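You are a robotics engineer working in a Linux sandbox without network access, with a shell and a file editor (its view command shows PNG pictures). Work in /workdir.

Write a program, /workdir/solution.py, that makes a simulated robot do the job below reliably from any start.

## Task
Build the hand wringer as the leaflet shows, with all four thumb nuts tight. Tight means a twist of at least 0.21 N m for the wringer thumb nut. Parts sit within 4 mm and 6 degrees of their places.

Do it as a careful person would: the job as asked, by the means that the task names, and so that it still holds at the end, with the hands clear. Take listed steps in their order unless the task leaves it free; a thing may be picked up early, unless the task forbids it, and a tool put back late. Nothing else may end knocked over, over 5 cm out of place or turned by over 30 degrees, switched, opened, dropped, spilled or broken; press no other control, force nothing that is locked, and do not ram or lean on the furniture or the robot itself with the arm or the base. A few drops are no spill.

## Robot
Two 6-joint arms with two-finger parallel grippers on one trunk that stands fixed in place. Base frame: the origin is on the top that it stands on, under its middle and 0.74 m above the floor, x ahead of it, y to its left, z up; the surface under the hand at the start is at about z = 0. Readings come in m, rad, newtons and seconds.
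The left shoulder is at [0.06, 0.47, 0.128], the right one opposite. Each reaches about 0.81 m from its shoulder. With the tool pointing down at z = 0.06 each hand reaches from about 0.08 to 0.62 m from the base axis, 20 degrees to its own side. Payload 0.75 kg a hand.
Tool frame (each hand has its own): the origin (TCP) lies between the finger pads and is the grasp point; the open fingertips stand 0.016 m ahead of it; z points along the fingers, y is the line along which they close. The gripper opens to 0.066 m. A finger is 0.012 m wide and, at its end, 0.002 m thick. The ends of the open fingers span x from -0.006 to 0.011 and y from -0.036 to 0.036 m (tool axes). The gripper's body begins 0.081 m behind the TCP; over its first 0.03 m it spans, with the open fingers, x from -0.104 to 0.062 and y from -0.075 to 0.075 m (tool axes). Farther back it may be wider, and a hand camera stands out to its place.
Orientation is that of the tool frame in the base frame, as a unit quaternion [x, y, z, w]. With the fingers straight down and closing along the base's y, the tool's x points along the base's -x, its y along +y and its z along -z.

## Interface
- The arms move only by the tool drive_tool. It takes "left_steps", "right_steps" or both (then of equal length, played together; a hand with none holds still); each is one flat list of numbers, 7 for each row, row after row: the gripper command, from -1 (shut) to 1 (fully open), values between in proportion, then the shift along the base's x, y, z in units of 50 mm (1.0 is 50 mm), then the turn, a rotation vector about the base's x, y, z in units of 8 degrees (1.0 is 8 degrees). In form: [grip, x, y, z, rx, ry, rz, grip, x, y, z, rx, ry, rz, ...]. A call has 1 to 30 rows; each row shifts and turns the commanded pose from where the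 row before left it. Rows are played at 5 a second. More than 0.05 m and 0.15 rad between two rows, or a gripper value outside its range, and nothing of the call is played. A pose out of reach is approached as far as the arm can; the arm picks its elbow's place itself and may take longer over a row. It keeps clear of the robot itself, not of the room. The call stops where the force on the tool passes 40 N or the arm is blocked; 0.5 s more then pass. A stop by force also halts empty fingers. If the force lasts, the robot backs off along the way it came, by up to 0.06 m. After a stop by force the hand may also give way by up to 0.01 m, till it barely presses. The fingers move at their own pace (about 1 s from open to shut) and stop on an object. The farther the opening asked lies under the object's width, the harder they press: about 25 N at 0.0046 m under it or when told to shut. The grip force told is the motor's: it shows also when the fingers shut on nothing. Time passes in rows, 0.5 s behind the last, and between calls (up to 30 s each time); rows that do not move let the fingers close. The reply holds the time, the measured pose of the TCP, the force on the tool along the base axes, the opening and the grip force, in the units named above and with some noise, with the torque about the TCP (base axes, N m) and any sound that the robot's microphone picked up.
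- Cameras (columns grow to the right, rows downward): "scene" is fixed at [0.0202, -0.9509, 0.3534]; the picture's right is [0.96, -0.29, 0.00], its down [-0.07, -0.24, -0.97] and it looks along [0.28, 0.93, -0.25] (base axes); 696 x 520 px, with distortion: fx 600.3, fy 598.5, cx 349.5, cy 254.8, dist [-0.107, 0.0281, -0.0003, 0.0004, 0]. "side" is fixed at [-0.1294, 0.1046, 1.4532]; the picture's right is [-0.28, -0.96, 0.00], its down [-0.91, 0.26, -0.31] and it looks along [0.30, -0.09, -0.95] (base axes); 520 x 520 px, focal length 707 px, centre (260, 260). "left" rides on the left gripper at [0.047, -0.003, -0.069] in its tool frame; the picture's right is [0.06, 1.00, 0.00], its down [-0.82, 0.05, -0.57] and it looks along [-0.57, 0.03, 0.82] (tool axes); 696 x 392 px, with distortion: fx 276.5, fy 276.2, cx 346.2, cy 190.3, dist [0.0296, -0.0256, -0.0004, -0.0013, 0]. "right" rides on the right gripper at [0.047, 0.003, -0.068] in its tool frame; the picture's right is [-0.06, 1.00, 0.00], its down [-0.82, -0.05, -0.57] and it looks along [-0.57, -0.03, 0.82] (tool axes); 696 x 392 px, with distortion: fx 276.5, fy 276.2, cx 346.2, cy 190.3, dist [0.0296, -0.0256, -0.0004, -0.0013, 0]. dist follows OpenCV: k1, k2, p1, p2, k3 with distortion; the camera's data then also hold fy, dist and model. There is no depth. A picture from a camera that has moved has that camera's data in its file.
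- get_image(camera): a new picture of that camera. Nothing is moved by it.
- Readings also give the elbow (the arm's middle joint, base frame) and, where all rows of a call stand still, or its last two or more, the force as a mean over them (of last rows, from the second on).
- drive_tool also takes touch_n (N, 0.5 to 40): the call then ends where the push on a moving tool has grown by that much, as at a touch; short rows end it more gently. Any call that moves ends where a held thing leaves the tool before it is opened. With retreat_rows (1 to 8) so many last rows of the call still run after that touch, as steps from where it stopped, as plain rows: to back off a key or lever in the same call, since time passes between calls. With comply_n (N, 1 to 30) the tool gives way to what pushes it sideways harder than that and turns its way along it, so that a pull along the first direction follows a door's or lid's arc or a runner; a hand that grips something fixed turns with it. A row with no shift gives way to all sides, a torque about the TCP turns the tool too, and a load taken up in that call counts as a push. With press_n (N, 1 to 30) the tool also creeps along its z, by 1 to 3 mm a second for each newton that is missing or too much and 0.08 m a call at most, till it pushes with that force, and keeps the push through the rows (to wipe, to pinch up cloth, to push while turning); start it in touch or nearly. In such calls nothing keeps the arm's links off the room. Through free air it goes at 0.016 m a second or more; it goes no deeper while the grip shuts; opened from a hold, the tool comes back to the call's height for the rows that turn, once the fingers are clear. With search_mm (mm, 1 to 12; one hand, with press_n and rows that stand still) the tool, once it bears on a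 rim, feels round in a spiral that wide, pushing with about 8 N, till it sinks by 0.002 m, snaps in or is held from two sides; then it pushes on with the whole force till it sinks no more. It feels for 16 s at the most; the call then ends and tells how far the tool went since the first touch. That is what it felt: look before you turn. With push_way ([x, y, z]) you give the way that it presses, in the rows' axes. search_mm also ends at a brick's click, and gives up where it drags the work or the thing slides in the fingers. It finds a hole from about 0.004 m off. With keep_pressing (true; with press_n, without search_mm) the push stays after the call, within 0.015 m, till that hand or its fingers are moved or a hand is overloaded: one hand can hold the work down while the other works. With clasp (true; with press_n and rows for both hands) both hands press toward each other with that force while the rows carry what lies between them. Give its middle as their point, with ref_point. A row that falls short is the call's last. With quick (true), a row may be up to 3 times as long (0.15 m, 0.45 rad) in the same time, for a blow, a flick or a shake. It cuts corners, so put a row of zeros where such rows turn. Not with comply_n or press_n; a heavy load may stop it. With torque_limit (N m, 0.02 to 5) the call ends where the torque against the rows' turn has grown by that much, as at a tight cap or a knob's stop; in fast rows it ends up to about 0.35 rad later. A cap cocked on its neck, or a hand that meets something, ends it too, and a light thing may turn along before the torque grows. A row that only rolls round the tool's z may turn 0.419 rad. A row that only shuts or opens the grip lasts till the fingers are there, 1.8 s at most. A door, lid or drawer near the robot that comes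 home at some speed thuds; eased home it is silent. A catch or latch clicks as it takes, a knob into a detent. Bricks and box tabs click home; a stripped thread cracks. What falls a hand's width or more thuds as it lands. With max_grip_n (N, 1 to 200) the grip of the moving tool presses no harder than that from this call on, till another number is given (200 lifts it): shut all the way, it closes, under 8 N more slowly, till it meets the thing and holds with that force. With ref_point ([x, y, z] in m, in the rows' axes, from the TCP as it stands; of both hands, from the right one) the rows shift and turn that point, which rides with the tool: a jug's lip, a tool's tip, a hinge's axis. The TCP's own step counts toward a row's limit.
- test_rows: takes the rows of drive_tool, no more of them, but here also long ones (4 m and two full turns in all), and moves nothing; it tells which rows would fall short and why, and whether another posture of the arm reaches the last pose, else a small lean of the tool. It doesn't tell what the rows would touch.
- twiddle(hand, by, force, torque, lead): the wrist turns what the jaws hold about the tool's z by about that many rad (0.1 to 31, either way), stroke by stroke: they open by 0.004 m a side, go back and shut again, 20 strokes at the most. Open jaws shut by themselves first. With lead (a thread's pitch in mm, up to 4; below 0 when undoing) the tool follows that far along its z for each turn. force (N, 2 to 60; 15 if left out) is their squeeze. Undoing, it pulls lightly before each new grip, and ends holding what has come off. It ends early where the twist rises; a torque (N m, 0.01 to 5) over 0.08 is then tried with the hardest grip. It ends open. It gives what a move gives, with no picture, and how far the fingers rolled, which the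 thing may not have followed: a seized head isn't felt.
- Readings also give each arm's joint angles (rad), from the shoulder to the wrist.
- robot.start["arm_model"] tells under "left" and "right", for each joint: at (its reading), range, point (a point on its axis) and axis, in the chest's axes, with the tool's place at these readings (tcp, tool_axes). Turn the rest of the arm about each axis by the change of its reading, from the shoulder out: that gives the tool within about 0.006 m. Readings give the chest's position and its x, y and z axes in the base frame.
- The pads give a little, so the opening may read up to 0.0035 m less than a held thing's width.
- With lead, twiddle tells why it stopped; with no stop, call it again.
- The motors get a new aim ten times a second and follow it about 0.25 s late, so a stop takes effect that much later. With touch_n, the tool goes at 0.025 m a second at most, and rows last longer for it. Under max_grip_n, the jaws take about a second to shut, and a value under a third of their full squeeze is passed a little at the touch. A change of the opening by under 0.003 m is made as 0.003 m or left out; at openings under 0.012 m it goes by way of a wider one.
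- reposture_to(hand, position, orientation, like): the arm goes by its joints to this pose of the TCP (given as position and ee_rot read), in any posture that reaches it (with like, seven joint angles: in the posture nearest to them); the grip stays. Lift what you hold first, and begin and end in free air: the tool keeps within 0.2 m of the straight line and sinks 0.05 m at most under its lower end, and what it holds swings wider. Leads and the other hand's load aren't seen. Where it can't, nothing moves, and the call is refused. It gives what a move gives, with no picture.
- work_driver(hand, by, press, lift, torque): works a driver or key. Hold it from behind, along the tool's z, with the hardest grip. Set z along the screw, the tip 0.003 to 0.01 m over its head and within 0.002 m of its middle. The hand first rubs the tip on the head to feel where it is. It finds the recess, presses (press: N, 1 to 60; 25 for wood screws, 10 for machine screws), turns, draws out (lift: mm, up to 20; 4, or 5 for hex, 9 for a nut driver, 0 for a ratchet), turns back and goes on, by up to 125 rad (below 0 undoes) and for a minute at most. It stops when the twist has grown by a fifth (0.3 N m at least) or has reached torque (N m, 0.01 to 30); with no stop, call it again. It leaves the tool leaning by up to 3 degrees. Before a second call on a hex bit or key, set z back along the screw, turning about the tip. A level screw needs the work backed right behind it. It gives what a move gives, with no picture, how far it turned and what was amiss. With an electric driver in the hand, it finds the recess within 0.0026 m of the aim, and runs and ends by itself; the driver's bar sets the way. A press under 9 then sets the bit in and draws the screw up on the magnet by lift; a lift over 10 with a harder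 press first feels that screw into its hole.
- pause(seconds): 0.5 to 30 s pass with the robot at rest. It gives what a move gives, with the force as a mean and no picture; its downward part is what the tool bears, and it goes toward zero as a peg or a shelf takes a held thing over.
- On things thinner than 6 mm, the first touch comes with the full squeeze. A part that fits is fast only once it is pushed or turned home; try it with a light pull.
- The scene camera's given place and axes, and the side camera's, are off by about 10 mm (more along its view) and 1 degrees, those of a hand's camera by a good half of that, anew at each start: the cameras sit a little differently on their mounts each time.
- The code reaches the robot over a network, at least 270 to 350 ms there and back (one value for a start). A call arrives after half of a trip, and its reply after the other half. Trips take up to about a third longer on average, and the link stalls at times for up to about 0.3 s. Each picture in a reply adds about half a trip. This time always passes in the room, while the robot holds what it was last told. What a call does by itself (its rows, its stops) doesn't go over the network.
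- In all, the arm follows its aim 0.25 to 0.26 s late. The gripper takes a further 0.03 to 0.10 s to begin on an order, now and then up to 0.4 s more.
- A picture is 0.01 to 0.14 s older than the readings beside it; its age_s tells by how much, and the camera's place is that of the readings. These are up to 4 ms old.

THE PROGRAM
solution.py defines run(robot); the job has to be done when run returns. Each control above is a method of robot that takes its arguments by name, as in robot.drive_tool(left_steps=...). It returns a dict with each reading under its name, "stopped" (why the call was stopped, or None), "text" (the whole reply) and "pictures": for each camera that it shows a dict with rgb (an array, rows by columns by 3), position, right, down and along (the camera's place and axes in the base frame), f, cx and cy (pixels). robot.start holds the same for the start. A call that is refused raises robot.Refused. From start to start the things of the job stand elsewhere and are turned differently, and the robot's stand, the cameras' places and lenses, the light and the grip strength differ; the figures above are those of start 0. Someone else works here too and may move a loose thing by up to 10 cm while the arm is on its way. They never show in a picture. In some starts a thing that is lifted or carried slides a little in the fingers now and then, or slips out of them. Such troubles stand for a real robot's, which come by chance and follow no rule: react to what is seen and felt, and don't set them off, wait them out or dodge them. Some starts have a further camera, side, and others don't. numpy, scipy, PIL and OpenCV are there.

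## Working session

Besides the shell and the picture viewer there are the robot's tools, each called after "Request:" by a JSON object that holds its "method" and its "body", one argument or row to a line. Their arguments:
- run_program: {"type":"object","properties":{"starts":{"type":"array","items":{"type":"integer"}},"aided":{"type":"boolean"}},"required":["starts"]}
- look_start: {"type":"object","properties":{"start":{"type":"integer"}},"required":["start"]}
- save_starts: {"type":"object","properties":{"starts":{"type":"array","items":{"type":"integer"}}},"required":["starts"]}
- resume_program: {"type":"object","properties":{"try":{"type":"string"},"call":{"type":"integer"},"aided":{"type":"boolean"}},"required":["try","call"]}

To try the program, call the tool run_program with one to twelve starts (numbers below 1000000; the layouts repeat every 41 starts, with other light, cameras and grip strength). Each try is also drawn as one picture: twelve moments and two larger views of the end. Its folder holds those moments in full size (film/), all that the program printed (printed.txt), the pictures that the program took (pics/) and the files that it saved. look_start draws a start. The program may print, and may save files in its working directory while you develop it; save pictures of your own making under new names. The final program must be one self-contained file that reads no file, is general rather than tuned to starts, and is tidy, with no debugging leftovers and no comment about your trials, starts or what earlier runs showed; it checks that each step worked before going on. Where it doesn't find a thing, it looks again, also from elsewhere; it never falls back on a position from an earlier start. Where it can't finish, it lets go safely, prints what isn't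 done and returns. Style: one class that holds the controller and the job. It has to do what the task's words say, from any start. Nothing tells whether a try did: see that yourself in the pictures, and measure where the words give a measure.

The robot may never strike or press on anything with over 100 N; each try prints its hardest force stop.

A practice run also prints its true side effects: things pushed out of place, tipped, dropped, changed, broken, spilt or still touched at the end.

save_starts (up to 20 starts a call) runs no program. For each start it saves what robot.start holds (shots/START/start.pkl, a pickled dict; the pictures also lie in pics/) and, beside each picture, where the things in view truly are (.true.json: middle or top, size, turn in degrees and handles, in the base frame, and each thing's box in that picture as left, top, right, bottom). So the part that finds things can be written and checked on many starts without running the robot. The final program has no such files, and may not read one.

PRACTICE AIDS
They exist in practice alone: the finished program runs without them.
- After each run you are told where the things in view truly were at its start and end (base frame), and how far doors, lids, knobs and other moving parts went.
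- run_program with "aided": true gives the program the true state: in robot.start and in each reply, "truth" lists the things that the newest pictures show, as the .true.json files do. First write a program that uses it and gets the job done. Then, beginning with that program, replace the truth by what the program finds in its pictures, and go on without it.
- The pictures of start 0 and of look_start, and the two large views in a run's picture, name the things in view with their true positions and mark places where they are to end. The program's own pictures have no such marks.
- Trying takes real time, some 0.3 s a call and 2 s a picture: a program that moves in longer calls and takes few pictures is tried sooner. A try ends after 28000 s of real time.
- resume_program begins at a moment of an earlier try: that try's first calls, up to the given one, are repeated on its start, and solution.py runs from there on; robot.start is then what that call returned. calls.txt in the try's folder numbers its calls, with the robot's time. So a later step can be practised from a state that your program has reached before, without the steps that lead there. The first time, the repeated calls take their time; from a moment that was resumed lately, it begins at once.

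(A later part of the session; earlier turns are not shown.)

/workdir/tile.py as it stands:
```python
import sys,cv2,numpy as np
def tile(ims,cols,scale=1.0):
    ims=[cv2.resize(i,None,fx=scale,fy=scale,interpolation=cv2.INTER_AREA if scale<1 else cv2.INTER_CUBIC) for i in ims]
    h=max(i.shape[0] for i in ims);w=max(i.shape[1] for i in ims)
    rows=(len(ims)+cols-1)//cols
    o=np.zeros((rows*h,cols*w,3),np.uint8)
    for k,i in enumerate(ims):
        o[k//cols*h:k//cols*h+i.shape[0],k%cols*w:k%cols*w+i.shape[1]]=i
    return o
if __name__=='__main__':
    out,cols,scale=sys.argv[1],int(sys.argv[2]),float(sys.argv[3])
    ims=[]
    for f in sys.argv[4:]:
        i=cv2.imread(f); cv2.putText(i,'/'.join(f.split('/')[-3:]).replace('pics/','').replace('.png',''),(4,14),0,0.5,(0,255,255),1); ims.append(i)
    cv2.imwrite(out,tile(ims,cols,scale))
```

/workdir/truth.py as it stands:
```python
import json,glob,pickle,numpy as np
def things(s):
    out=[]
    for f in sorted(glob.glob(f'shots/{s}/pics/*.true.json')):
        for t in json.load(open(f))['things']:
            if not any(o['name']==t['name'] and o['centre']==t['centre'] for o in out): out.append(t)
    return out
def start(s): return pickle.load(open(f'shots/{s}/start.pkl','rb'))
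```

View /workdir/v/a.png

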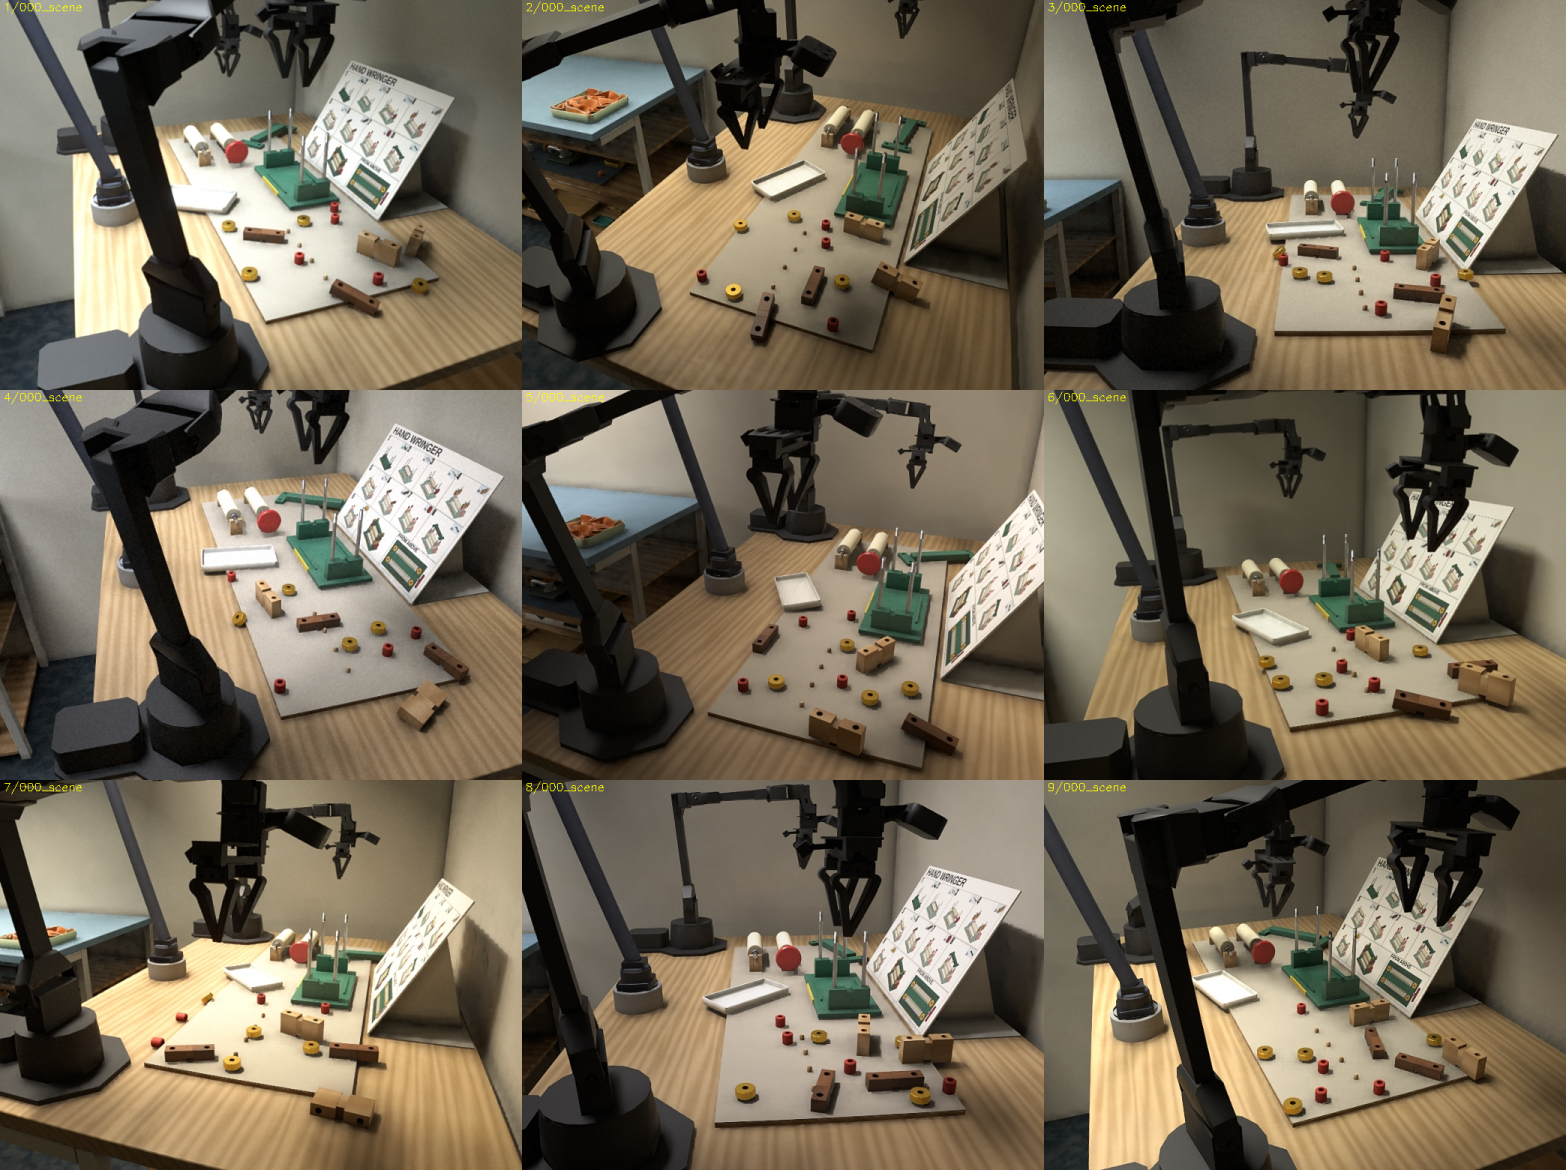

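```bash
cd /workdir; python3 -c "
from truth import *
import collections
D=collections.defaultdict(list)
for s in range(40):
    T=things(s); st=start(s); P=st['pictures']
    print(s,len(T),st['left_position'],st['right_position'],list(P),P['scene']['position'], st['arm_model']['left']['point'][1],st['chest position'])
    for t in T: D[t['name']].append(t['centre']+[t['yaw'],t['tilt']]+t['size'])
np.set_printoptions(precision=3,suppress=True,linewidth=200)
for k,v in D.items():
    v=np.array(v);print(k,len(v));print(v.min(0));print(v.max(0))
for k in ('drip pan','drive roller','pressure roller','wringer yoke'):
    print(k);print(np.array(D[k])[:10,:5])
for s in range(40):
    print(s,[(t['name'].replace('bearing block','').replace('wringer ','').replace('rubber ',''),t['tilt']) for t in things(s) if (t['tilt']>2 or t['foot_top_z'][0]<0.005) and 'roller' not in t['name']])
"
```

```text
0 16 [0.2871, 0.0022, 0.2296] [0.2737, -0.392, 0.3253] ['scene', 'right', 'left', 'side'] [ 0.0202 -0.9509  0.3534] [0.06, 0.47, 0.0] [0.0001, 0.0002, 0.1279]
1 16 [0.3947, 0.471, 0.202] [0.2726, -0.318, 0.3605] ['scene', 'right', 'left', 'side'] [-0.0165 -0.9406  0.495 ] [0.06, 0.47, 0.0] [0.0001, 0.0001, 0.128]
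2 16 [0.397, 0.4717, 0.2978] [0.2941, -0.2978, 0.3047] ['scene', 'right', 'left', 'side'] [ 0.5452 -0.8223  0.5861] [0.06, 0.47, 0.0] [-0.0, -0.0, 0.1279]
3 16 [0.3948, 0.4702, 0.2021] [0.3101, -0.3919, 0.3511] ['scene', 'right', 'left', 'side'] [ 0.2366 -1.0246  0.3416] [0.06, 0.47, 0.0] [0.0001, 0.0001, 0.1281]
4 16 [0.3944, 0.4721, 0.202] [0.2781, -0.3138, 0.3626] ['scene', 'right', 'left', 'side'] [ 0.0448 -0.9561  0.552 ] [0.06, 0.47, 0.0] [0.0, -0.0002, 0.128]
5 16 [0.3947, 0.4711, 0.2019] [0.2951, -0.3657, 0.336] ['scene', 'right', 'left', 'side'] [ 0.4942 -0.9187  0.5042] [0.06, 0.47, 0.0] [0.0001, -0.0001, 0.128]
6 16 [0.3956, 0.4709, 0.2485] [0.3846, -0.4056, 0.2553] ['scene', 'right', 'left', 'side'] [ 0.0705 -0.9763  0.3719] [0.06, 0.47, 0.0] [0.0, -0.0001, 0.1279]
7 16 [0.3957, 0.4688, 0.2451] [0.3541, -0.4628, 0.254] ['scene', 'right', 'left', 'side'] [ 0.5328 -0.929   0.3616] [0.06, 0.47, 0.0] [0.0001, -0.0001, 0.128]
8 16 [0.3956, 0.4701, 0.2499] [0.3561, -0.3752, 0.2571] ['scene', 'right', 'left', 'side'] [ 0.2476 -0.9512  0.3657] [0.06, 0.47, 0.0] [0.0001, -0.0001, 0.1282]
9 16 [0.2878, 0.0041, 0.2296] [0.3587, -0.411, 0.3203] ['scene', 'right', 'left', 'side'] [ 0.0042 -0.8965  0.4739] [0.06, 0.47, 0.0] [-0.0003, -0.0001, 0.1281]
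10 16 [0.3961, 0.469, 0.2956] [0.3268, -0.47, 0.3017] ['scene', 'right', 'left', 'side'] [-0.0643 -0.8722  0.4777] [0.06, 0.47, 0.0] [0.0001, -0.0002, 0.1279]
11 16 [0.3969, 0.4685, 0.2865] [0.3499, -0.3685, 0.2929] ['scene', 'right', 'left', 'side'] [ 0.5985 -0.8289  0.4496] [0.06, 0.47, 0.0] [-0.0, -0.0, 0.1279]
12 16 [0.3966, 0.47, 0.2888] [0.3405, -0.4897, 0.2958] ['scene', 'right', 'left', 'side'] [-0.0102 -0.9235  0.552 ] [0.06, 0.47, 0.0] [0.0001, 0.0001, 0.128]
13 16 [0.3963, 0.4696, 0.2662] [0.367, -0.4538, 0.2736] ['scene', 'right', 'left', 'side'] [ 0.1174 -0.8813  0.5808] [0.06, 0.47, 0.0] [0.0, 0.0002, 0.1279]
14 16 [0.3948, 0.4686, 0.2263] [0.3461, -0.3757, 0.2332] ['scene', 'right', 'left', 'side'] [-0.0575 -0.855   0.4713] [0.06, 0.47, 0.0] [-0.0001, -0.0, 0.1279]
15 16 [0.3947, 0.471, 0.2019] [0.3519, -0.4525, 0.3157] ['scene', 'right', 'left', 'side'] [ 0.5848 -0.9578  0.4075] [0.06, 0.47, 0.0] [0.0, 0.0002, 0.1279]
16 16 [0.3967, 0.4687, 0.3022] [0.351, -0.3835, 0.309] ['scene', 'right', 'left', 'side'] [ 0.0119 -0.8755  0.4594] [0.06, 0.47, 0.0] [-0.0001, -0.0002, 0.128]
17 16 [0.3966, 0.4687, 0.2834] [0.2993, -0.3372, 0.2901] ['scene', 'right', 'left', 'side'] [ 0.5815 -0.873   0.4729] [0.06, 0.47, 0.0] [0.0001, -0.0001, 0.1281]
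18 16 [0.3958, 0.4712, 0.2615] [0.3111, -0.4506, 0.2689] ['scene', 'right', 'left', 'side'] [ 0.0853 -0.9667  0.3392] [0.06, 0.47, 0.0] [-0.0001, 0.0002, 0.128]
19 16 [0.3967, 0.4688, 0.3] [0.3033, -0.4587, 0.3062] ['scene', 'right', 'left', 'side'] [ 0.5875 -0.8439  0.4016] [0.06, 0.47, 0.0] [-0.0, 0.0, 0.1281]
20 16 [0.3948, 0.4679, 0.2018] [0.3174, -0.3895, 0.3274] ['scene', 'right', 'left', 'side'] [ 0.5334 -0.9067  0.486 ] [0.06, 0.47, 0.0] [-0.0, -0.0, 0.128]
21 16 [0.395, 0.47, 0.2263] [0.3679, -0.3303, 0.2331] ['scene', 'right', 'left', 'side'] [ 0.1443 -0.8607  0.5276] [0.06, 0.47, 0.0] [-0.0001, -0.0, 0.1278]
22 16 [0.396, 0.4685, 0.2611] [0.3195, -0.3393, 0.2679] ['scene', 'right', 'left', 'side'] [ 0.0563 -0.9827  0.3761] [0.06, 0.47, 0.0] [-0.0001, -0.0, 0.1281]
23 16 [0.3947, 0.4694, 0.2019] [0.3573, -0.428, 0.3259] ['scene', 'right', 'left', 'side'] [ 0.515  -0.8204  0.5668] [0.06, 0.47, 0.0] [-0.0, 0.0001, 0.1279]
24 16 [0.3945, 0.4713, 0.202] [0.3331, -0.4002, 0.3344] ['scene', 'right', 'left', 'side'] [-0.0283 -0.9393  0.4344] [0.06, 0.47, 0.0] [-0.0, -0.0001, 0.1279]
25 16 [0.3943, 0.4706, 0.202] [0.273, -0.3176, 0.3489] ['scene', 'right', 'left', 'side'] [ 0.5526 -0.9598  0.4052] [0.06, 0.47, 0.0] [-0.0, -0.0001, 0.1281]
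26 16 [0.3966, 0.4689, 0.2882] [0.3196, -0.338, 0.2946] ['scene', 'right', 'left', 'side'] [ 0.4169 -0.8658  0.5629] [0.06, 0.47, 0.0] [0.0001, -0.0001, 0.1281]
27 16 [0.3963, 0.4698, 0.2822] [0.3238, -0.4569, 0.2886] ['scene', 'right', 'left', 'side'] [ 0.2242 -1.0039  0.3654] [0.06, 0.47, 0.0] [-0.0001, -0.0002, 0.1279]
28 16 [0.3945, 0.4685, 0.2022] [0.2779, -0.3131, 0.3406] ['scene', 'right', 'left', 'side'] [ 0.2924 -0.9527  0.3479] [0.06, 0.47, 0.0] [0.0002, -0.0, 0.1281]
29 16 [0.3965, 0.4693, 0.2737] [0.378, -0.4486, 0.281] ['scene', 'right', 'left', 'side'] [ 0.255  -0.941   0.4853] [0.06, 0.47, 0.0] [0.0, 0.0002, 0.1279]
30 16 [0.3948, 0.4685, 0.2026] [0.2833, -0.4263, 0.3562] ['scene', 'right', 'left', 'side'] [-0.0226 -0.8308  0.3948] [0.06, 0.47, 0.0] [0.0001, 0.0, 0.128]
31 16 [0.395, 0.4687, 0.2022] [0.2706, -0.3506, 0.334] ['scene', 'right', 'left', 'side'] [ 0.5238 -0.9344  0.4054] [0.06, 0.47, 0.0] [-0.0001, -0.0, 0.128]
32 16 [0.3968, 0.4693, 0.3023] [0.3611, -0.4536, 0.3099] ['scene', 'right', 'left', 'side'] [ 0.1378 -0.9924  0.43  ] [0.06, 0.47, 0.0] [-0.0, 0.0002, 0.1281]
33 16 [0.3952, 0.4704, 0.2022] [0.306, -0.4177, 0.3611] ['scene', 'right', 'left', 'side'] [-0.0899 -0.8722  0.5118] [0.06, 0.47, 0.0] [0.0001, -0.0001, 0.128]
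34 16 [0.3954, 0.4701, 0.251] [0.2873, -0.3486, 0.2586] ['scene', 'right', 'left', 'side'] [ 0.0632 -1.0128  0.3617] [0.06, 0.47, 0.0] [-0.0001, 0.0, 0.1278]
35 16 [0.3968, 0.4694, 0.2792] [0.3501, -0.3469, 0.2861] ['scene', 'right', 'left', 'side'] [ 0.3047 -0.9315  0.4059] [0.06, 0.47, 0.0] [-0.0001, -0.0001, 0.128]
36 16 [0.2868, 0.0255, 0.23] [0.3906, -0.3463, 0.2585] ['scene', 'right', 'left', 'side'] [ 0.1121 -0.8838  0.3419] [0.06, 0.47, 0.0] [0.0, -0.0002, 0.1278]
37 16 [0.3965, 0.4699, 0.288] [0.3564, -0.4073, 0.2958] ['scene', 'right', 'left', 'side'] [ 0.6113 -0.7877  0.5462] [0.06, 0.47, 0.0] [-0.0, -0.0001, 0.1281]
38 16 [0.2877, 0.0121, 0.2297] [0.3759, -0.3984, 0.2331] ['scene', 'right', 'left', 'side'] [ 0.2505 -0.898   0.4095] [0.06, 0.47, 0.0] [-0.0, -0.0001, 0.1278]
39 16 [0.3481, 0.0573, 0.2298] [0.3871, -0.3313, 0.2726] ['scene', 'right', 'left', 'side'] [-0.0117 -0.8759  0.5274] [0.06, 0.47, 0.0] [0.0002, -0.0001, 0.128]
drip pan 40
[   0.179   -0.111    0.017 -178.       0.       0.172    0.085    0.017]
[  0.289   0.099   0.018 176.     10.      0.172   0.085   0.017]
drive roller 40
[  0.327   0.227   0.05  -90.     11.      0.25    0.062   0.062]
[  0.327   0.327   0.05  -90.     11.      0.25    0.062   0.062]
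pressure roller 40
[  0.247   0.24    0.05  -90.     11.      0.224   0.04    0.04 ]
[  0.247   0.34    0.05  -90.     11.      0.224   0.04    0.04 ]
tall bearing block 80
[   0.15    -0.519    0.01  -176.       0.       0.02     0.08     0.041]
[  0.552  -0.085   0.029 174.    103.      0.02    0.08    0.041]
short bearing block 80
[   0.162   -0.446    0.01  -178.       0.       0.02     0.08     0.02 ]
[  0.523   0.048   0.019 180.     90.      0.02    0.08    0.02 ]
wringer yoke 40
[   0.429    0.23     0.018 -174.       0.       0.222    0.08     0.02 ]
[  0.529   0.404   0.019 179.      5.      0.222   0.08    0.02 ]
rubber buffer 160
[   0.143   -0.479    0.008 -178.       0.       0.018    0.018    0.02 ]
[  0.541   0.124   0.019 176.     90.      0.018   0.018   0.02 ]
wringer thumb nut 160
[   0.172   -0.49     0.008 -179.       0.       0.028    0.028    0.015]
[  0.527   0.206   0.017 178.     90.      0.028   0.028   0.015]
drip pan
[[   0.216    0.039    0.018  -96.       0.   ]
 [   0.179   -0.005    0.017  -38.       5.   ]
 [   0.218    0.026    0.018   61.       0.   ]
 [   0.229    0.029    0.018 -169.       0.   ]
 [   0.224   -0.001    0.018  172.       0.   ]
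 [   0.184    0.011    0.017  118.       6.   ]
 [   0.229   -0.058    0.018  112.       0.   ]
 [   0.233    0.008    0.018  135.       0.   ]
 [   0.227    0.001    0.018   40.       0.   ]
 [   0.197    0.099    0.018  -76.       0.   ]]
drive roller
[[  0.327   0.277   0.05  -90.     11.   ]
 [  0.327   0.277   0.05  -90.     11.   ]
 [  0.327   0.327   0.05  -90.     11.   ]
 [  0.327   0.277   0.05  -90.     11.   ]
 [  0.327   0.227   0.05  -90.     11.   ]
 [  0.327   0.277   0.05  -90.     11.   ]
 [  0.327   0.277   0.05  -90.     11.   ]
 [  0.327   0.277   0.05  -90.     11.   ]
 [  0.327   0.277   0.05  -90.     11.   ]
 [  0.327   0.327   0.05  -90.     11.   ]]
pressure roller
[[  0.247   0.29    0.05  -90.     11.   ]
 [  0.247   0.29    0.05  -90.     11.   ]
 [  0.247   0.34    0.05  -90.     11.   ]
 [  0.247   0.29    0.05  -90.     11.   ]
 [  0.247   0.24    0.05  -90.     11.   ]
 [  0.247   0.29    0.05  -90.     11.   ]
 [  0.247   0.29    0.05  -90.     11.   ]
 [  0.247   0.29    0.05  -90.     11.   ]
 [  0.247   0.29    0.05  -90.     11.   ]
 [  0.247   0.34    0.05  -90.     11.   ]]
wringer yoke
[[   0.529    0.318    0.018   -2.       4.   ]
 [   0.493    0.354    0.019   37.       0.   ]
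 [   0.445    0.401    0.019   84.       0.   ]
 [   0.469    0.377    0.019 -114.       0.   ]
 [   0.514    0.283    0.019  146.       0.   ]
 [   0.496    0.359    0.019   28.       0.   ]
 [   0.501    0.362    0.019 -102.       0.   ]
 [   0.523    0.3      0.019 -163.       4.   ]
 [   0.48     0.349    0.019  -73.       0.   ]
 [   0.488    0.404    0.019  -53.       0.   ]]
0 [('short ', 11), ('yoke', 4)]
1 [('drip pan', 5), ('tall ', 11), ('short ', 11), ('thumb nut', 18)]
2 [('tall ', 11), ('short ', 11)]
3 [('tall ', 10), ('thumb nut', 40)]
4 [('tall ', 103), ('thumb nut', 43)]
5 [('drip pan', 6), ('short ', 11)]
6 [('short ', 15)]
7 [('tall ', 90), ('yoke', 4), ('buffer', 90), ('buffer', 90), ('thumb nut', 41)]
8 []
9 []
10 [('tall ', 10)]
11 [('short ', 11), ('buffer', 90)]
12 [('tall ', 12), ('buffer', 90), ('thumb nut', 40)]
13 [('short ', 11), ('buffer', 0), ('thumb nut', 44), ('thumb nut', 41), ('thumb nut', 90)]
14 [('thumb nut', 43)]
15 [('tall ', 90), ('short ', 11), ('thumb nut', 50)]
16 [('short ', 11)]
17 [('buffer', 0), ('thumb nut', 18)]
18 [('tall ', 90), ('tall ', 90), ('thumb nut', 0)]
19 [('short ', 90), ('buffer', 0), ('thumb nut', 48), ('thumb nut', 90)]
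20 []
21 [('buffer', 90)]
22 [('drip pan', 7), ('thumb nut', 37), ('thumb nut', 50)]
23 []
24 [('drip pan', 6), ('tall ', 11), ('buffer', 90), ('thumb nut', 39), ('thumb nut', 41), ('thumb nut', 17)]
25 [('tall ', 13), ('short ', 16), ('tall ', 90), ('buffer', 90)]
26 [('short ', 14), ('buffer', 90), ('buffer', 90)]
27 [('thumb nut', 38)]
28 [('short ', 11)]
29 [('short ', 11), ('tall ', 90), ('thumb nut', 42)]
30 [('yoke', 4), ('buffer', 90), ('thumb nut', 51)]
31 [('short ', 14), ('buffer', 90), ('thumb nut', 42)]
32 [('tall ', 10), ('buffer', 90), ('thumb nut', 48)]
33 [('buffer', 90), ('thumb nut', 48), ('thumb nut', 40)]
34 [('tall ', 11), ('thumb nut', 90)]
35 [('tall ', 90), ('short ', 11), ('thumb nut', 18)]
36 [('buffer', 90), ('thumb nut', 52), ('thumb nut', 18)]
37 [('drip pan', 10), ('buffer', 90)]
38 [('short ', 15), ('thumb nut', 18), ('thumb nut', 18)]
39 [('tall ', 12), ('yoke', 5), ('thumb nut', 21)]
```

```bash
cd /workdir; python3 -c "
from truth import *
for s in range(40):
    print(s,[(t['name'].replace(' bearing block','').replace('wringer ','').replace('rubber ','').replace('thumb ',''),t['tilt'],t['centre']) for t in things(s) if (t['tilt']>20) and 'roller' not in t['name']])
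" | tr -d "'" 
python3 - <<'E'
import cv2,numpy as np,sys
sys.path.insert(0,'/workdir')
from truth import *
im=np.zeros((900,1400,3),np.uint8)+255
col={'drip pan':(200,200,200),'tall bearing block':(0,160,255),'short bearing block':(0,50,120),'wringer yoke':(0,150,0),'rubber buffer':(0,0,255),'wringer thumb nut':(0,200,200)}
def P(x,y): return (int(700-y*1100),int(800-x*1100))
for s in range(40):
    for t in things(s):
        if t['name'] in col:
            x,y,_=t['centre'];a=np.radians(t['yaw']);w,h,_=t['size']
            R=np.array([[np.cos(a),-np.sin(a)],[np.sin(a),np.cos(a)]])
            pts=np.array([P(*(np.array([x,y])+R@[i*w/2,j*h/2])) for i,j in((1,1),(1,-1),(-1,-1),(-1,1))])
            cv2.polylines(im,[pts],True,col[t['name']],2 if t['tilt']>20 else 1)
for x in np.arange(0,.71,.1): cv2.line(im,P(x,.6),P(x,-.6),(220,220,220)); cv2.putText(im,'%.1f'%x,P(x,.62),0,.5,(0,0,0))
for y in np.arange(-.6,.61,.1): cv2.line(im,P(0,y),P(.7,y),(220,220,220)); cv2.putText(im,'%.1f'%y,P(-.02,y),0,.5,(0,0,0))
cv2.circle(im,P(.06,.47),90,(0,0,0));cv2.circle(im,P(.06,-.47),90,(0,0,0))
cv2.imwrite('/workdir/v/a.png',im)
E
```

```text
0 []
1 []
2 []
3 [(nut, 40, [0.18, -0.115, 0.012])]
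4 [(tall, 103, [0.403, -0.519, 0.014]), (nut, 43, [0.179, -0.227, 0.012])]
5 []
6 []
7 [(tall, 90, [0.508, -0.456, 0.01]), (buffer, 90, [0.166, -0.249, 0.008]), (buffer, 90, [0.174, -0.36, 0.008]), (nut, 41, [0.179, -0.146, 0.012])]
8 []
9 []
10 []
11 [(buffer, 90, [0.167, -0.167, 0.008])]
12 [(buffer, 90, [0.534, -0.328, 0.008]), (nut, 40, [0.179, -0.372, 0.012])]
13 [(nut, 44, [0.219, -0.438, 0.012]), (nut, 41, [0.526, -0.359, 0.012]), (nut, 90, [0.172, -0.346, 0.014])]
14 [(nut, 43, [0.18, -0.14, 0.012])]
15 [(tall, 90, [0.383, -0.468, 0.01]), (nut, 50, [0.181, -0.316, 0.013])]
16 []
17 []
18 [(tall, 90, [0.15, -0.131, 0.01]), (tall, 90, [0.158, -0.268, 0.01])]
19 [(short, 90, [0.162, -0.163, 0.01]), (nut, 48, [0.386, -0.437, 0.013]), (nut, 90, [0.194, -0.444, 0.014])]
20 []
21 [(buffer, 90, [0.18, -0.403, 0.008])]
22 [(nut, 37, [0.466, -0.49, 0.011]), (nut, 50, [0.323, -0.487, 0.013])]
23 []
24 [(buffer, 90, [0.531, -0.364, 0.008]), (nut, 39, [0.527, -0.321, 0.011]), (nut, 41, [0.179, -0.188, 0.012])]
25 [(tall, 90, [0.475, -0.508, 0.01]), (buffer, 90, [0.167, -0.152, 0.008])]
26 [(buffer, 90, [0.427, -0.452, 0.008]), (buffer, 90, [0.353, -0.45, 0.008])]
27 [(nut, 38, [0.178, -0.186, 0.011])]
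28 []
29 [(tall, 90, [0.552, -0.337, 0.01]), (nut, 42, [0.18, -0.281, 0.012])]
30 [(buffer, 90, [0.538, -0.356, 0.008]), (nut, 51, [0.181, 0.028, 0.013])]
31 [(buffer, 90, [0.499, -0.455, 0.008]), (nut, 42, [0.18, -0.059, 0.012])]
32 [(buffer, 90, [0.228, -0.452, 0.008]), (nut, 48, [0.181, -0.425, 0.012])]
33 [(buffer, 90, [0.541, -0.258, 0.008]), (nut, 48, [0.525, -0.355, 0.012]), (nut, 40, [0.232, -0.438, 0.012])]
34 [(nut, 90, [0.173, -0.12, 0.014])]
35 [(tall, 90, [0.492, -0.418, 0.01])]
36 [(buffer, 90, [0.164, -0.033, 0.008]), (nut, 52, [0.312, -0.387, 0.013])]
37 [(buffer, 90, [0.495, -0.396, 0.008])]
38 []
39 [(nut, 21, [0.178, 0.113, 0.01])]
```

View /workdir/v/a.png

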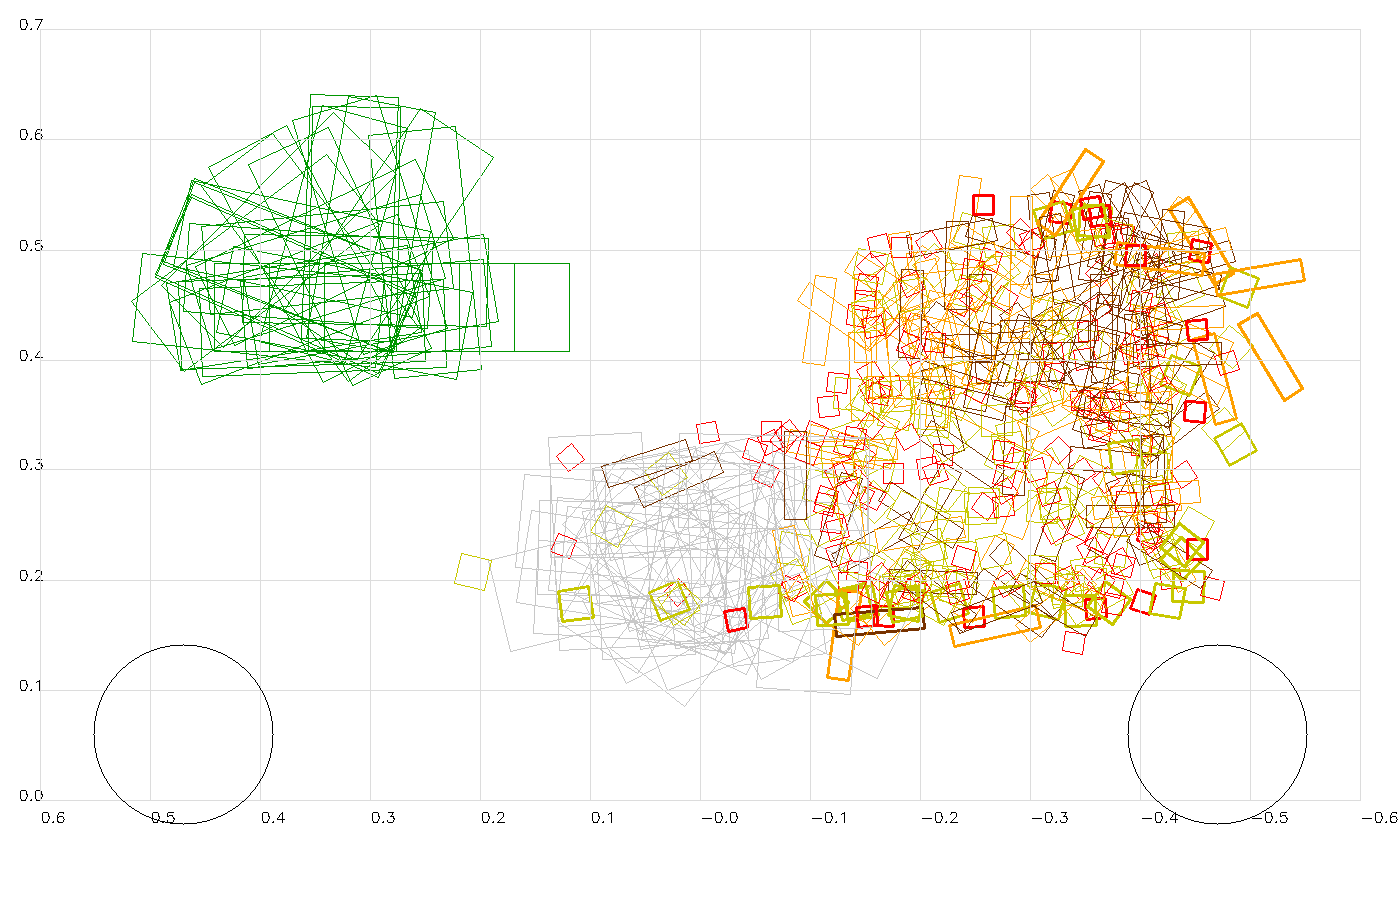

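```bash
cd /workdir; cat > solution.py <<'E'
import numpy as np, pickle, os, time, sys
from scipy.spatial.transform import Rotation as Rot
DOWN=np.diag([-1.,1.,-1.])
def ori(yaw=0,pitch=0,roll=0):
    return Rot.from_euler('z',yaw,degrees=True).as_matrix()@Rot.from_euler('y',pitch,degrees=True).as_matrix()@Rot.from_euler('x',roll,degrees=True).as_matrix()@DOWN
class C:
    def __init__(s,robot):
        s.r=robot; s.last=robot.start; s.log=[]
        s.cmd={h:s.pose(h) for h in('left','right')}; s.g={'left':1,'right':1}
    def pose(s,h): return np.array(s.last[h+'_position']),Rot.from_quat(s.last[h+'_ee_rot']).as_matrix()
    def go(s,h,p,R,hold=2,step=0.03,**k):
        p=np.array(p,float);p0,R0=s.cmd[h]
        d=p-p0;w=Rot.from_matrix(R@R0.T).as_rotvec()
        n=int(max(1,np.ceil(np.linalg.norm(d)/step),np.ceil(np.linalg.norm(w)/0.13)))
        rows=[[s.g[h],*(d/n/0.05),*(np.degrees(w)/n/8)]]*n+[[s.g[h],0,0,0,0,0,0]]*hold
        while rows:
            t=time.time()
            s.last=s.r.drive_tool(**{h+'_steps':[float(x) for r in rows[:30] for x in r]},**k); rows=rows[30:]
        s.cmd[h]=(p,R); pm,Rm=s.pose(h)
        print(h,'t',s.last['t'],'wall %.1f'%(time.time()-t),'n',n,'err',np.round((pm-p)*1e3,1),np.round(np.degrees(Rot.from_matrix(Rm@R.T).as_rotvec()),1),'F',s.last[h+'_force'],s.last['stopped'],list(s.last['pictures']))
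        s.log.append(('move',h,p,R,{k:v for k,v in s.last.items() if k!='pictures'}))
    def pic(s,c):
        t=time.time()
        r=s.r.get_image(camera=c); s.log.append(('pic',c,r)); print('pic',c,'wall %.1f'%(time.time()-t),r.get('t'))
        return r
def run(robot):
    print(os.getcwd(),os.listdir('.'),os.cpu_count(),[m for m in dir(robot) if m[0]!='_'])
    c=C(robot)
    c.go('left',[.3,.3,.28],ori(0)); print(c.last['text'])
    r=c.pic('left'); print(r['text'],r.keys())
    c.go('left',[.42,.33,.2],ori(0,25)); c.pic('left')
    c.go('left',[.30,.28,.14],ori(0,25)); c.pic('left')
    c.go('left',[.30,.18,.12],ori(0,25)); c.pic('left')
    c.go('left',[.30,.38,.12],ori(0,25)); c.pic('left')
    c.go('left',[.35,.45,.28],ori(0))
    c.pic('scene');c.pic('side')
    c.go('right',[.3,-.3,.25],ori(0,25)); c.pic('right')
    c.go('right',[.3,-.1,.25],ori(0,10)); c.pic('right')
    c.go('right',[.35,0,.22],ori(0,10)); c.pic('right')
    c.go('right',[.42,0,.25],ori(0,-15)); c.pic('right')
    c.go('right',[.47,0.1,.24],ori(0,-15)); c.pic('right')
    c.go('right',[.47,-0.08,.24],ori(0,-15)); c.pic('right')
    c.go('right',[.42,-0.08,.18],ori(0,0)); c.pic('right')
    c.go('right',[.42,0.08,.18],ori(0,0)); c.pic('right')
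    c.go('right',[.42,0,.18],ori(0,20)); c.pic('right')
    c.go('right',[.30,0,.18],ori(0,-10))
    c.go('right',[.30,0,.08],ori(0,-20)); c.pic('right')
    c.go('right',[.30,-0.08,.08],ori(0,-20)); c.pic('right')
    c.go('right',[.30,-0.08,.2],ori(0,0))
    c.go('right',[.42,-0.2,.09],ori(0,0)); c.pic('right')
    c.go('right',[.40,-0.15,.10],ori(70,-20)); c.pic('right')
    c.go('right',[.30,-0.2,.10],ori(0,0))
    c.go('right',[.30,-0.2,.05],ori(0,0)); c.pic('right')
    c.go('right',[.23,-0.15,.06],ori(0,0)); c.pic('right')
    c.go('right',[.23,-0.086,.05],ori(0,0)); c.pic('right')
    c.go('right',[.22,0.03,.12],ori(0,15)); c.pic('right')
    c.go('right',[.3,-.3,.25],ori(0,0))
    pickle.dump(c.log,open('log.pkl','wb'))
E
```

```text
(no output)
```

Request:
{"method": "run_program", "body": {
  "starts": [0],
  "aided": true
}}

```text
start 0: the program ran to its end; ended at 76 s after 51 calls; force stops 0; side effects: none; picture: runs/003_start0/film.png
truly, at the start (base frame, m): drip pan middle [0.216, 0.039, 0.018], turned -96.0 degrees; drive roller middle [0.327, 0.277, 0.05], turned -90.0 degrees; pressure roller middle [0.247, 0.29, 0.05], turned -90.0 degrees; tall bearing block middle [0.417, -0.246, 0.029], turned 103.0 degrees; short bearing block middle [0.234, -0.159, 0.019], turned 29.0 degrees; tall bearing block middle [0.407, -0.161, 0.029], turned -85.0 degrees; short bearing block middle [0.518, -0.366, 0.018], turned 108.0 degrees; wringer yoke middle [0.529, 0.318, 0.018], turned -2.0 degrees; rubber buffer middle [0.362, -0.373, 0.019], turned -178.0 degrees; rubber buffer middle [0.502, -0.183, 0.019], turned 0.0 degrees; rubber buffer middle [0.302, -0.207, 0.019], turned -171.0 degrees; rubber buffer middle [0.264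, -0.424, 0.019], turned -24.0 degrees; wringer thumb nut middle [0.19, -0.235, 0.017], turned 61.0 degrees; wringer thumb nut middle [0.191, -0.332, 0.017], turned 12.0 degrees; wringer thumb nut middle [0.228, -0.086, 0.017], turned 82.0 degrees; wringer thumb nut middle [0.427, -0.427, 0.017], turned 118.0 degrees
truly, at the end (base frame, m): drip pan middle [0.216, 0.039, 0.018], turned -96.0 degrees; drive roller middle [0.327, 0.277, 0.05], turned -90.0 degrees; pressure roller middle [0.247, 0.29, 0.05], turned -90.0 degrees; tall bearing block middle [0.417, -0.246, 0.029], turned 103.0 degrees; short bearing block middle [0.234, -0.159, 0.019], turned 29.0 degrees; tall bearing block middle [0.407, -0.161, 0.029], turned -85.0 degrees; short bearing block middle [0.518, -0.366, 0.018], turned 108.0 degrees; wringer yoke middle [0.529, 0.318, 0.018], turned -2.0 degrees; rubber buffer middle [0.362, -0.373, 0.019], turned -178.0 degrees; rubber buffer middle [0.502, -0.183, 0.019], turned 0.0 degrees; rubber buffer middle [0.302, -0.207, 0.019], turned -171.0 degrees; rubber buffer middle [0.264, -0.424, 0.019], turned -24.0 degrees; wringer thumb nut middle [0.19, -0.235, 0.017], turned 61.0 degrees; wringer thumb nut middle [0.191, -0.332, 0.017], turned 12.0 degrees; wringer thumb nut middle [0.228, -0.086, 0.017], turned 82.0 degrees; wringer thumb nut middle [0.427, -0.427, 0.017], turned 118.0 degrees
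6] None []
pic scene wall 1.0 None
pic side wall 0.8 None
right t 21.7 wall 1.4 n 5 err [-0.4 -0.5 -2.5] [-0.2  0.1  0. ] F [-5.7, -4.5, -4.6] None []
pic right wall 0.7 None
right t 24.9 wall 1.6 n 7 err [ 0.5 -1.6 -3.9] [-0.7  0.3  0.2] F [-7.0, -9.0, -5.5] None []
pic right wall 0.8 None
right t 27.0 wall 1.1 n 4 err [-17.9 -42.8   7.2] [-0.8  0.2 -0. ] F [-2.0, -4.6, -0.7] None []
pic right wall 0.6 None
right t 28.6 wall 0.8 n 4 err [-80.3 -43.8 -22.3] [-1.2 22.3 -0.7] F [-1.4, -2.2, -0.2] None []
pic right wall 0.7 None
right t 30.3 wall 0.7 n 4 err [-130.2 -143.7  -12. ] [-1.1 22.2 -0.7] F [-1.5, -2.0, 0.6] None []
pic right wall 0.9 None
right t 33.6 wall 1.6 n 6 err [-131.4 -141.4  -11. ] [-0.8 22.3 -0.2] F [6.4, 5.9, 3.6] None []
pic right wall 0.6 None
right t 36.0 wall 1.1 n 3 err [-132.8 -143.4   -4.7] [-0.1 21.4 -0.2] F [1.0, 0.8, 3.3] None []
pic right wall 0.9 None
right t 39.0 wall 1.6 n 6 err [-133.3 -146.3  -11.1] [-0.7 21.7 -0.1] F [-7.2, -9.8, -3.3] None []
pic right wall 0.7 None
right t 41.5 wall 1.1 n 3 err [-132.4 -142.3  -14.5] [-1.  22.1 -0.4] F [7.8, 7.0, -1.5] None []
pic right wall 0.9 None
right t 44.4 wall 1.4 n 5 err [-131.4 -144.5   -9.9] [-0.9 21.7 -0.2] F [4.2, 6.9, 2.0] None []
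right t 46.5 wall 1.3 n 4 err [-132.1 -146.    -4. ] [-0.1 21.4 -0.2] F [1.2, 1.7, 2.3] None []
pic right wall 0.7 None
right t 48.9 wall 1.3 n 3 err [-134.8 -143.2   -6.9] [-0.8 21.7 -0.4] F [1.6, 5.8, -0.9] None []
pic right wall 0.7 None
right t 51.7 wall 1.5 n 5 err [-135.4 -147.    -8.3] [-0.7 21.6 -0.1] F [-4.5, -4.1, -2.9] None []
right t 54.4 wall 1.6 n 7 err [-133.5 -141.8   -3.1] [ 0.1 21.4  0.1] F [1.1, 0.8, 3.3] None []
pic right wall 0.9 None
right t 58.3 wall 2.0 n 10 err [-133.  -145.7   -6.9] [-20.5   8.5  -0.4] F [4.7, 3.9, 0.8] None []
pic right wall 0.7 None
right t 62.1 wall 2.1 n 10 err [-133.9 -143.1   -2.9] [-0.3 21.6  0.5] F [3.7, 3.9, 0.2] None []
right t 63.8 wall 1.3 n 2 err [-134.1 -144.6   -1. ] [-0.1 21.2 -0.1] F [1.0, 1.1, 2.4] None []
pic right wall 0.7 None
right t 66.3 wall 1.3 n 3 err [-133.3 -146.6   -5. ] [-0.6 21.6 -0.1] F [3.4, 3.8, -1.7] None []
pic right wall 0.7 None
right t 68.9 wall 1.1 n 3 err [-134.8 -149.3   -4.1] [-0.7 21.4 -0.1] F [-1.0, -5.6, 0.4] None []
pic right wall 0.8 None
right t 71.8 wall 1.4 n 5 err [-132.6 -146.5   -7.3] [-0.6 21.2 -0.4] F [-2.6, -7.3, -0.9] None []
pic right wall 0.8 None
right t 76.2 wall 2.2 n 13 err [-134.8 -142.6   -5.7] [ 0.2 22.5  0. ] F [-0.7, 1.7, -3.0] None []
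```

```bash
cd /workdir; ls runs/003_start0 runs/003_start0/pics | head -40; head -c 5500 runs/003_start0/printed.txt; head -20 runs/003_start0/calls.txt | cut -c1-300
```

```text
runs/003_start0:
calls.txt
film
film.png
log.pkl
pics
printed.txt
solution.py

runs/003_start0/pics:
000_left.json
000_left.png
000_right.json
000_right.png
000_scene.json
000_scene.png
000_side.json
000_side.png
002_left.json
002_left.png
005_left.json
005_left.png
007_left.json
007_left.png
010_left.json
010_left.png
012_left.json
012_left.png
015_scene.json
015_scene.png
016_side.json
016_side.png
018_right.json
018_right.png
021_right.json
021_right.png
023_right.json
023_right.png
025_right.json
025_right.png
/workdir/runs/003_start0 ['.link', 'solution.py', 'printed.txt', 'pics'] 2 ['Refused', 'start']
left t 3.4 wall 1.7 n 11 err [2.9 0.3 6.9] [-0.7  0.2  0.2] F [5.8, -5.0, 3.7] None []
t: 3.4
left_position: [0.3029, 0.3003, 0.2869]
left_ee_rot: [-0.002, 1.0, -0.006, -0.002]
left_force: [5.8, -5.0, 3.7]
left_mean force: [5.36, -4.02, 3.78]
left_torque: [-0.01, -0.09, 0.12]
left_width: 0.066
left_finger_force: 0.1
left_joint angles: [0.602, -0.195, 0.0, 1.59, 0.014, 1.744, 0.607]
left_elbow: [0.0599, 0.4698, 0.4341]
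right_position: [0.2736, -0.392, 0.3254]
right_ee_rot: [0.0, 1.0, -0.003, -0.008]
right_force: [-0.9, 0.0, -1.6]
right_mean force: [-1.23, 0.22, -1.63]
right_torque: [-0.01, -0.09, -0.01]
right_width: 0.066
right_finger_force: 0.0
right_joint angles: [0.351, -0.372, 0.0, 1.616, 0.0, 1.915, 0.351]
right_elbow: [0.01, -0.4881, 0.4289]
left joints allow a turn about the tool's z of: [3.665, -2.443]
chest position: [0.0001, 0.0002, 0.1279]
chest axes: [[1.0, 0.0, 0.0], [0.0, 1.0, 0.0], [0.0, 0.0, 1.0]]
pic left wall 0.6 None
taken dict_keys(['stopped', 'text', 'taken', 'truth', 'pictures'])
left t 6.3 wall 1.4 n 5 err [-2.2  1.9  4.3] [-0.7  0.4  0.6] F [-10.8, 2.1, -3.0] None []
pic left wall 0.9 None
left t 9.1 wall 1.3 n 5 err [2.1 3.3 2.9] [-0.6  0.5  0.4] F [7.8, -3.6, 0.0] None []
pic left wall 0.6 None
left t 11.8 wall 1.3 n 4 err [-2.3  6.   4.8] [-0.4  0.3  0.3] F [-5.4, 6.1, -0.7] None []
pic left wall 0.9 None
left t 15.1 wall 1.5 n 7 err [0.1 1.4 6.9] [-1.   0.3  0.6] F [6.2, -2.1, -0.1] None []
pic left wall 0.6 None
left t 18.2 wall 1.6 n 7 err [-2.1  2.4  3.4] [-1.4  1.5 -0.1] F [-0.7, -0.8, -4.6] None []
pic scene wall 1.0 None
pic side wall 0.8 None
right t 21.7 wall 1.4 n 5 err [-0.4 -0.5 -2.5] [-0.2  0.1  0. ] F [-5.7, -4.5, -4.6] None []
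pic right wall 0.7 None
right t 24.9 wall 1.6 n 7 err [ 0.5 -1.6 -3.9] [-0.7  0.3  0.2] F [-7.0, -9.0, -5.5] None []
pic right wall 0.8 None
right t 27.0 wall 1.1 n 4 err [-17.9 -42.8   7.2] [-0.8  0.2 -0. ] F [-2.0, -4.6, -0.7] None []
pic right wall 0.6 None
right t 28.6 wall 0.8 n 4 err [-80.3 -43.8 -22.3] [-1.2 22.3 -0.7] F [-1.4, -2.2, -0.2] None []
pic right wall 0.7 None
right t 30.3 wall 0.7 n 4 err [-130.2 -143.7  -12. ] [-1.1 22.2 -0.7] F [-1.5, -2.0, 0.6] None []
pic right wall 0.9 None
right t 33.6 wall 1.6 n 6 err [-131.4 -141.4  -11. ] [-0.8 22.3 -0.2] F [6.4, 5.9, 3.6] None []
pic right wall 0.6 None
right t 36.0 wall 1.1 n 3 err [-132.8 -143.4   -4.7] [-0.1 21.4 -0.2] F [1.0, 0.8, 3.3] None []
pic right wall 0.9 None
right t 39.0 wall 1.6 n 6 err [-133.3 -146.3  -11.1] [-0.7 21.7 -0.1] F [-7.2, -9.8, -3.3] None []
pic right wall 0.7 None
right t 41.5 wall 1.1 n 3 err [-132.4 -142.3  -14.5] [-1.  22.1 -0.4] F [7.8, 7.0, -1.5] None []
pic right wall 0.9 None
right t 44.4 wall 1.4 n 5 err [-131.4 -144.5   -9.9] [-0.9 21.7 -0.2] F [4.2, 6.9, 2.0] None []
right t 46.5 wall 1.3 n 4 err [-132.1 -146.    -4. ] [-0.1 21.4 -0.2] F [1.2, 1.7, 2.3] None []
pic right wall 0.7 None
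right t 48.9 wall 1.3 n 3 err [-134.8 -143.2   -6.9] [-0.8 21.7 -0.4] F [1.6, 5.8, -0.9] None []
pic right wall 0.7 None
right t 51.7 wall 1.5 n 5 err [-135.4 -147.    -8.3] [-0.7 21.6 -0.1] F [-4.5, -4.1, -2.9] None []
right t 54.4 wall 1.6 n 7 err [-133.5 -141.8   -3.1] [ 0.1 21.4  0.1] F [1.1, 0.8, 3.3] None []
pic right wall 0.9 None
right t 58.3 wall 2.0 n 10 err [-133.  -145.7   -6.9] [-20.5   8.5  -0.4] F [4.7, 3.9, 0.8] None []
pic right wall 0.7 None
right t 62.1 wall 2.1 n 10 err [-133.9 -143.1   -2.9] [-0.3 21.6  0.5] F [3.7, 3.9, 0.2] None []
right t 63.8 wall 1.3 n 2 err [-134.1 -144.6   -1. ] [-0.1 21.2 -0.1] F [1.0, 1.1, 2.4] None []
pic right wall 0.7 None
right t 66.3 wall 1.3 n 3 err [-133.3 -146.6   -5. ] [-0.6 21.6 -0.1] F [3.4, 3.8, -1.7] None []
pic right wall 0.7 None
right t 68.9 wall 1.1 n 3 err [-134.8 -149.3   -4.1] [-0.7 21.4 -0.1] F [-1.0, -5.6, 0.4] None []
pic right wall 0.8 None
right t 71.8 wall 1.4 n 5 err [-132.6 -146.5   -7.3] [-0.6 21.2 -0.4] F [-2.6, -7.3, -0.9] None []
pic right wall 0.8 None
right t 76.2 wall 2.2 n 13 err [-134.8 -142.6   -5.7] [ 0.2 22.5  0. ] F [-0.7, 1.7, -3.0] None []
1 3.4 s drive_tool
2 3.8 s get_image
3 6.3 s drive_tool
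4 6.7 s get_image
5 9.1 s drive_tool
6 9.5 s get_image
7 11.8 s drive_tool
8 12.2 s get_image
9 15.1 s drive_tool
10 15.4 s get_image
11 18.2 s drive_tool
12 18.6 s get_image
13 19.2 s get_image
14 21.7 s drive_tool
15 22.1 s get_image
16 24.9 s drive_tool
17 25.3 s get_image
18 27.0 s drive_tool
19 27.3 s get_image
20 28.6 s drive_tool
```

```bash
cd /workdir; R=runs/003_start0/pics; python3 tile.py v/a.png 2 1.2 $R/{002,005,007,010,012}_left.png $R/{018,021,023}_right.png; ls $R | tail -30 | tr '\n' ' '
```

```text
023_right.json 023_right.png 025_right.json 025_right.png 028_right.json 028_right.png 030_right.json 030_right.png 033_right.json 033_right.png 035_right.json 035_right.png 038_right.json 038_right.png 041_right.json 041_right.png 044_right.json 044_right.png 048_right.json 048_right.png 050_right.json 050_right.png 054_right.json 054_right.png 056_right.json 056_right.png 059_right.json 059_right.png 061_right.json 061_right.png 
```

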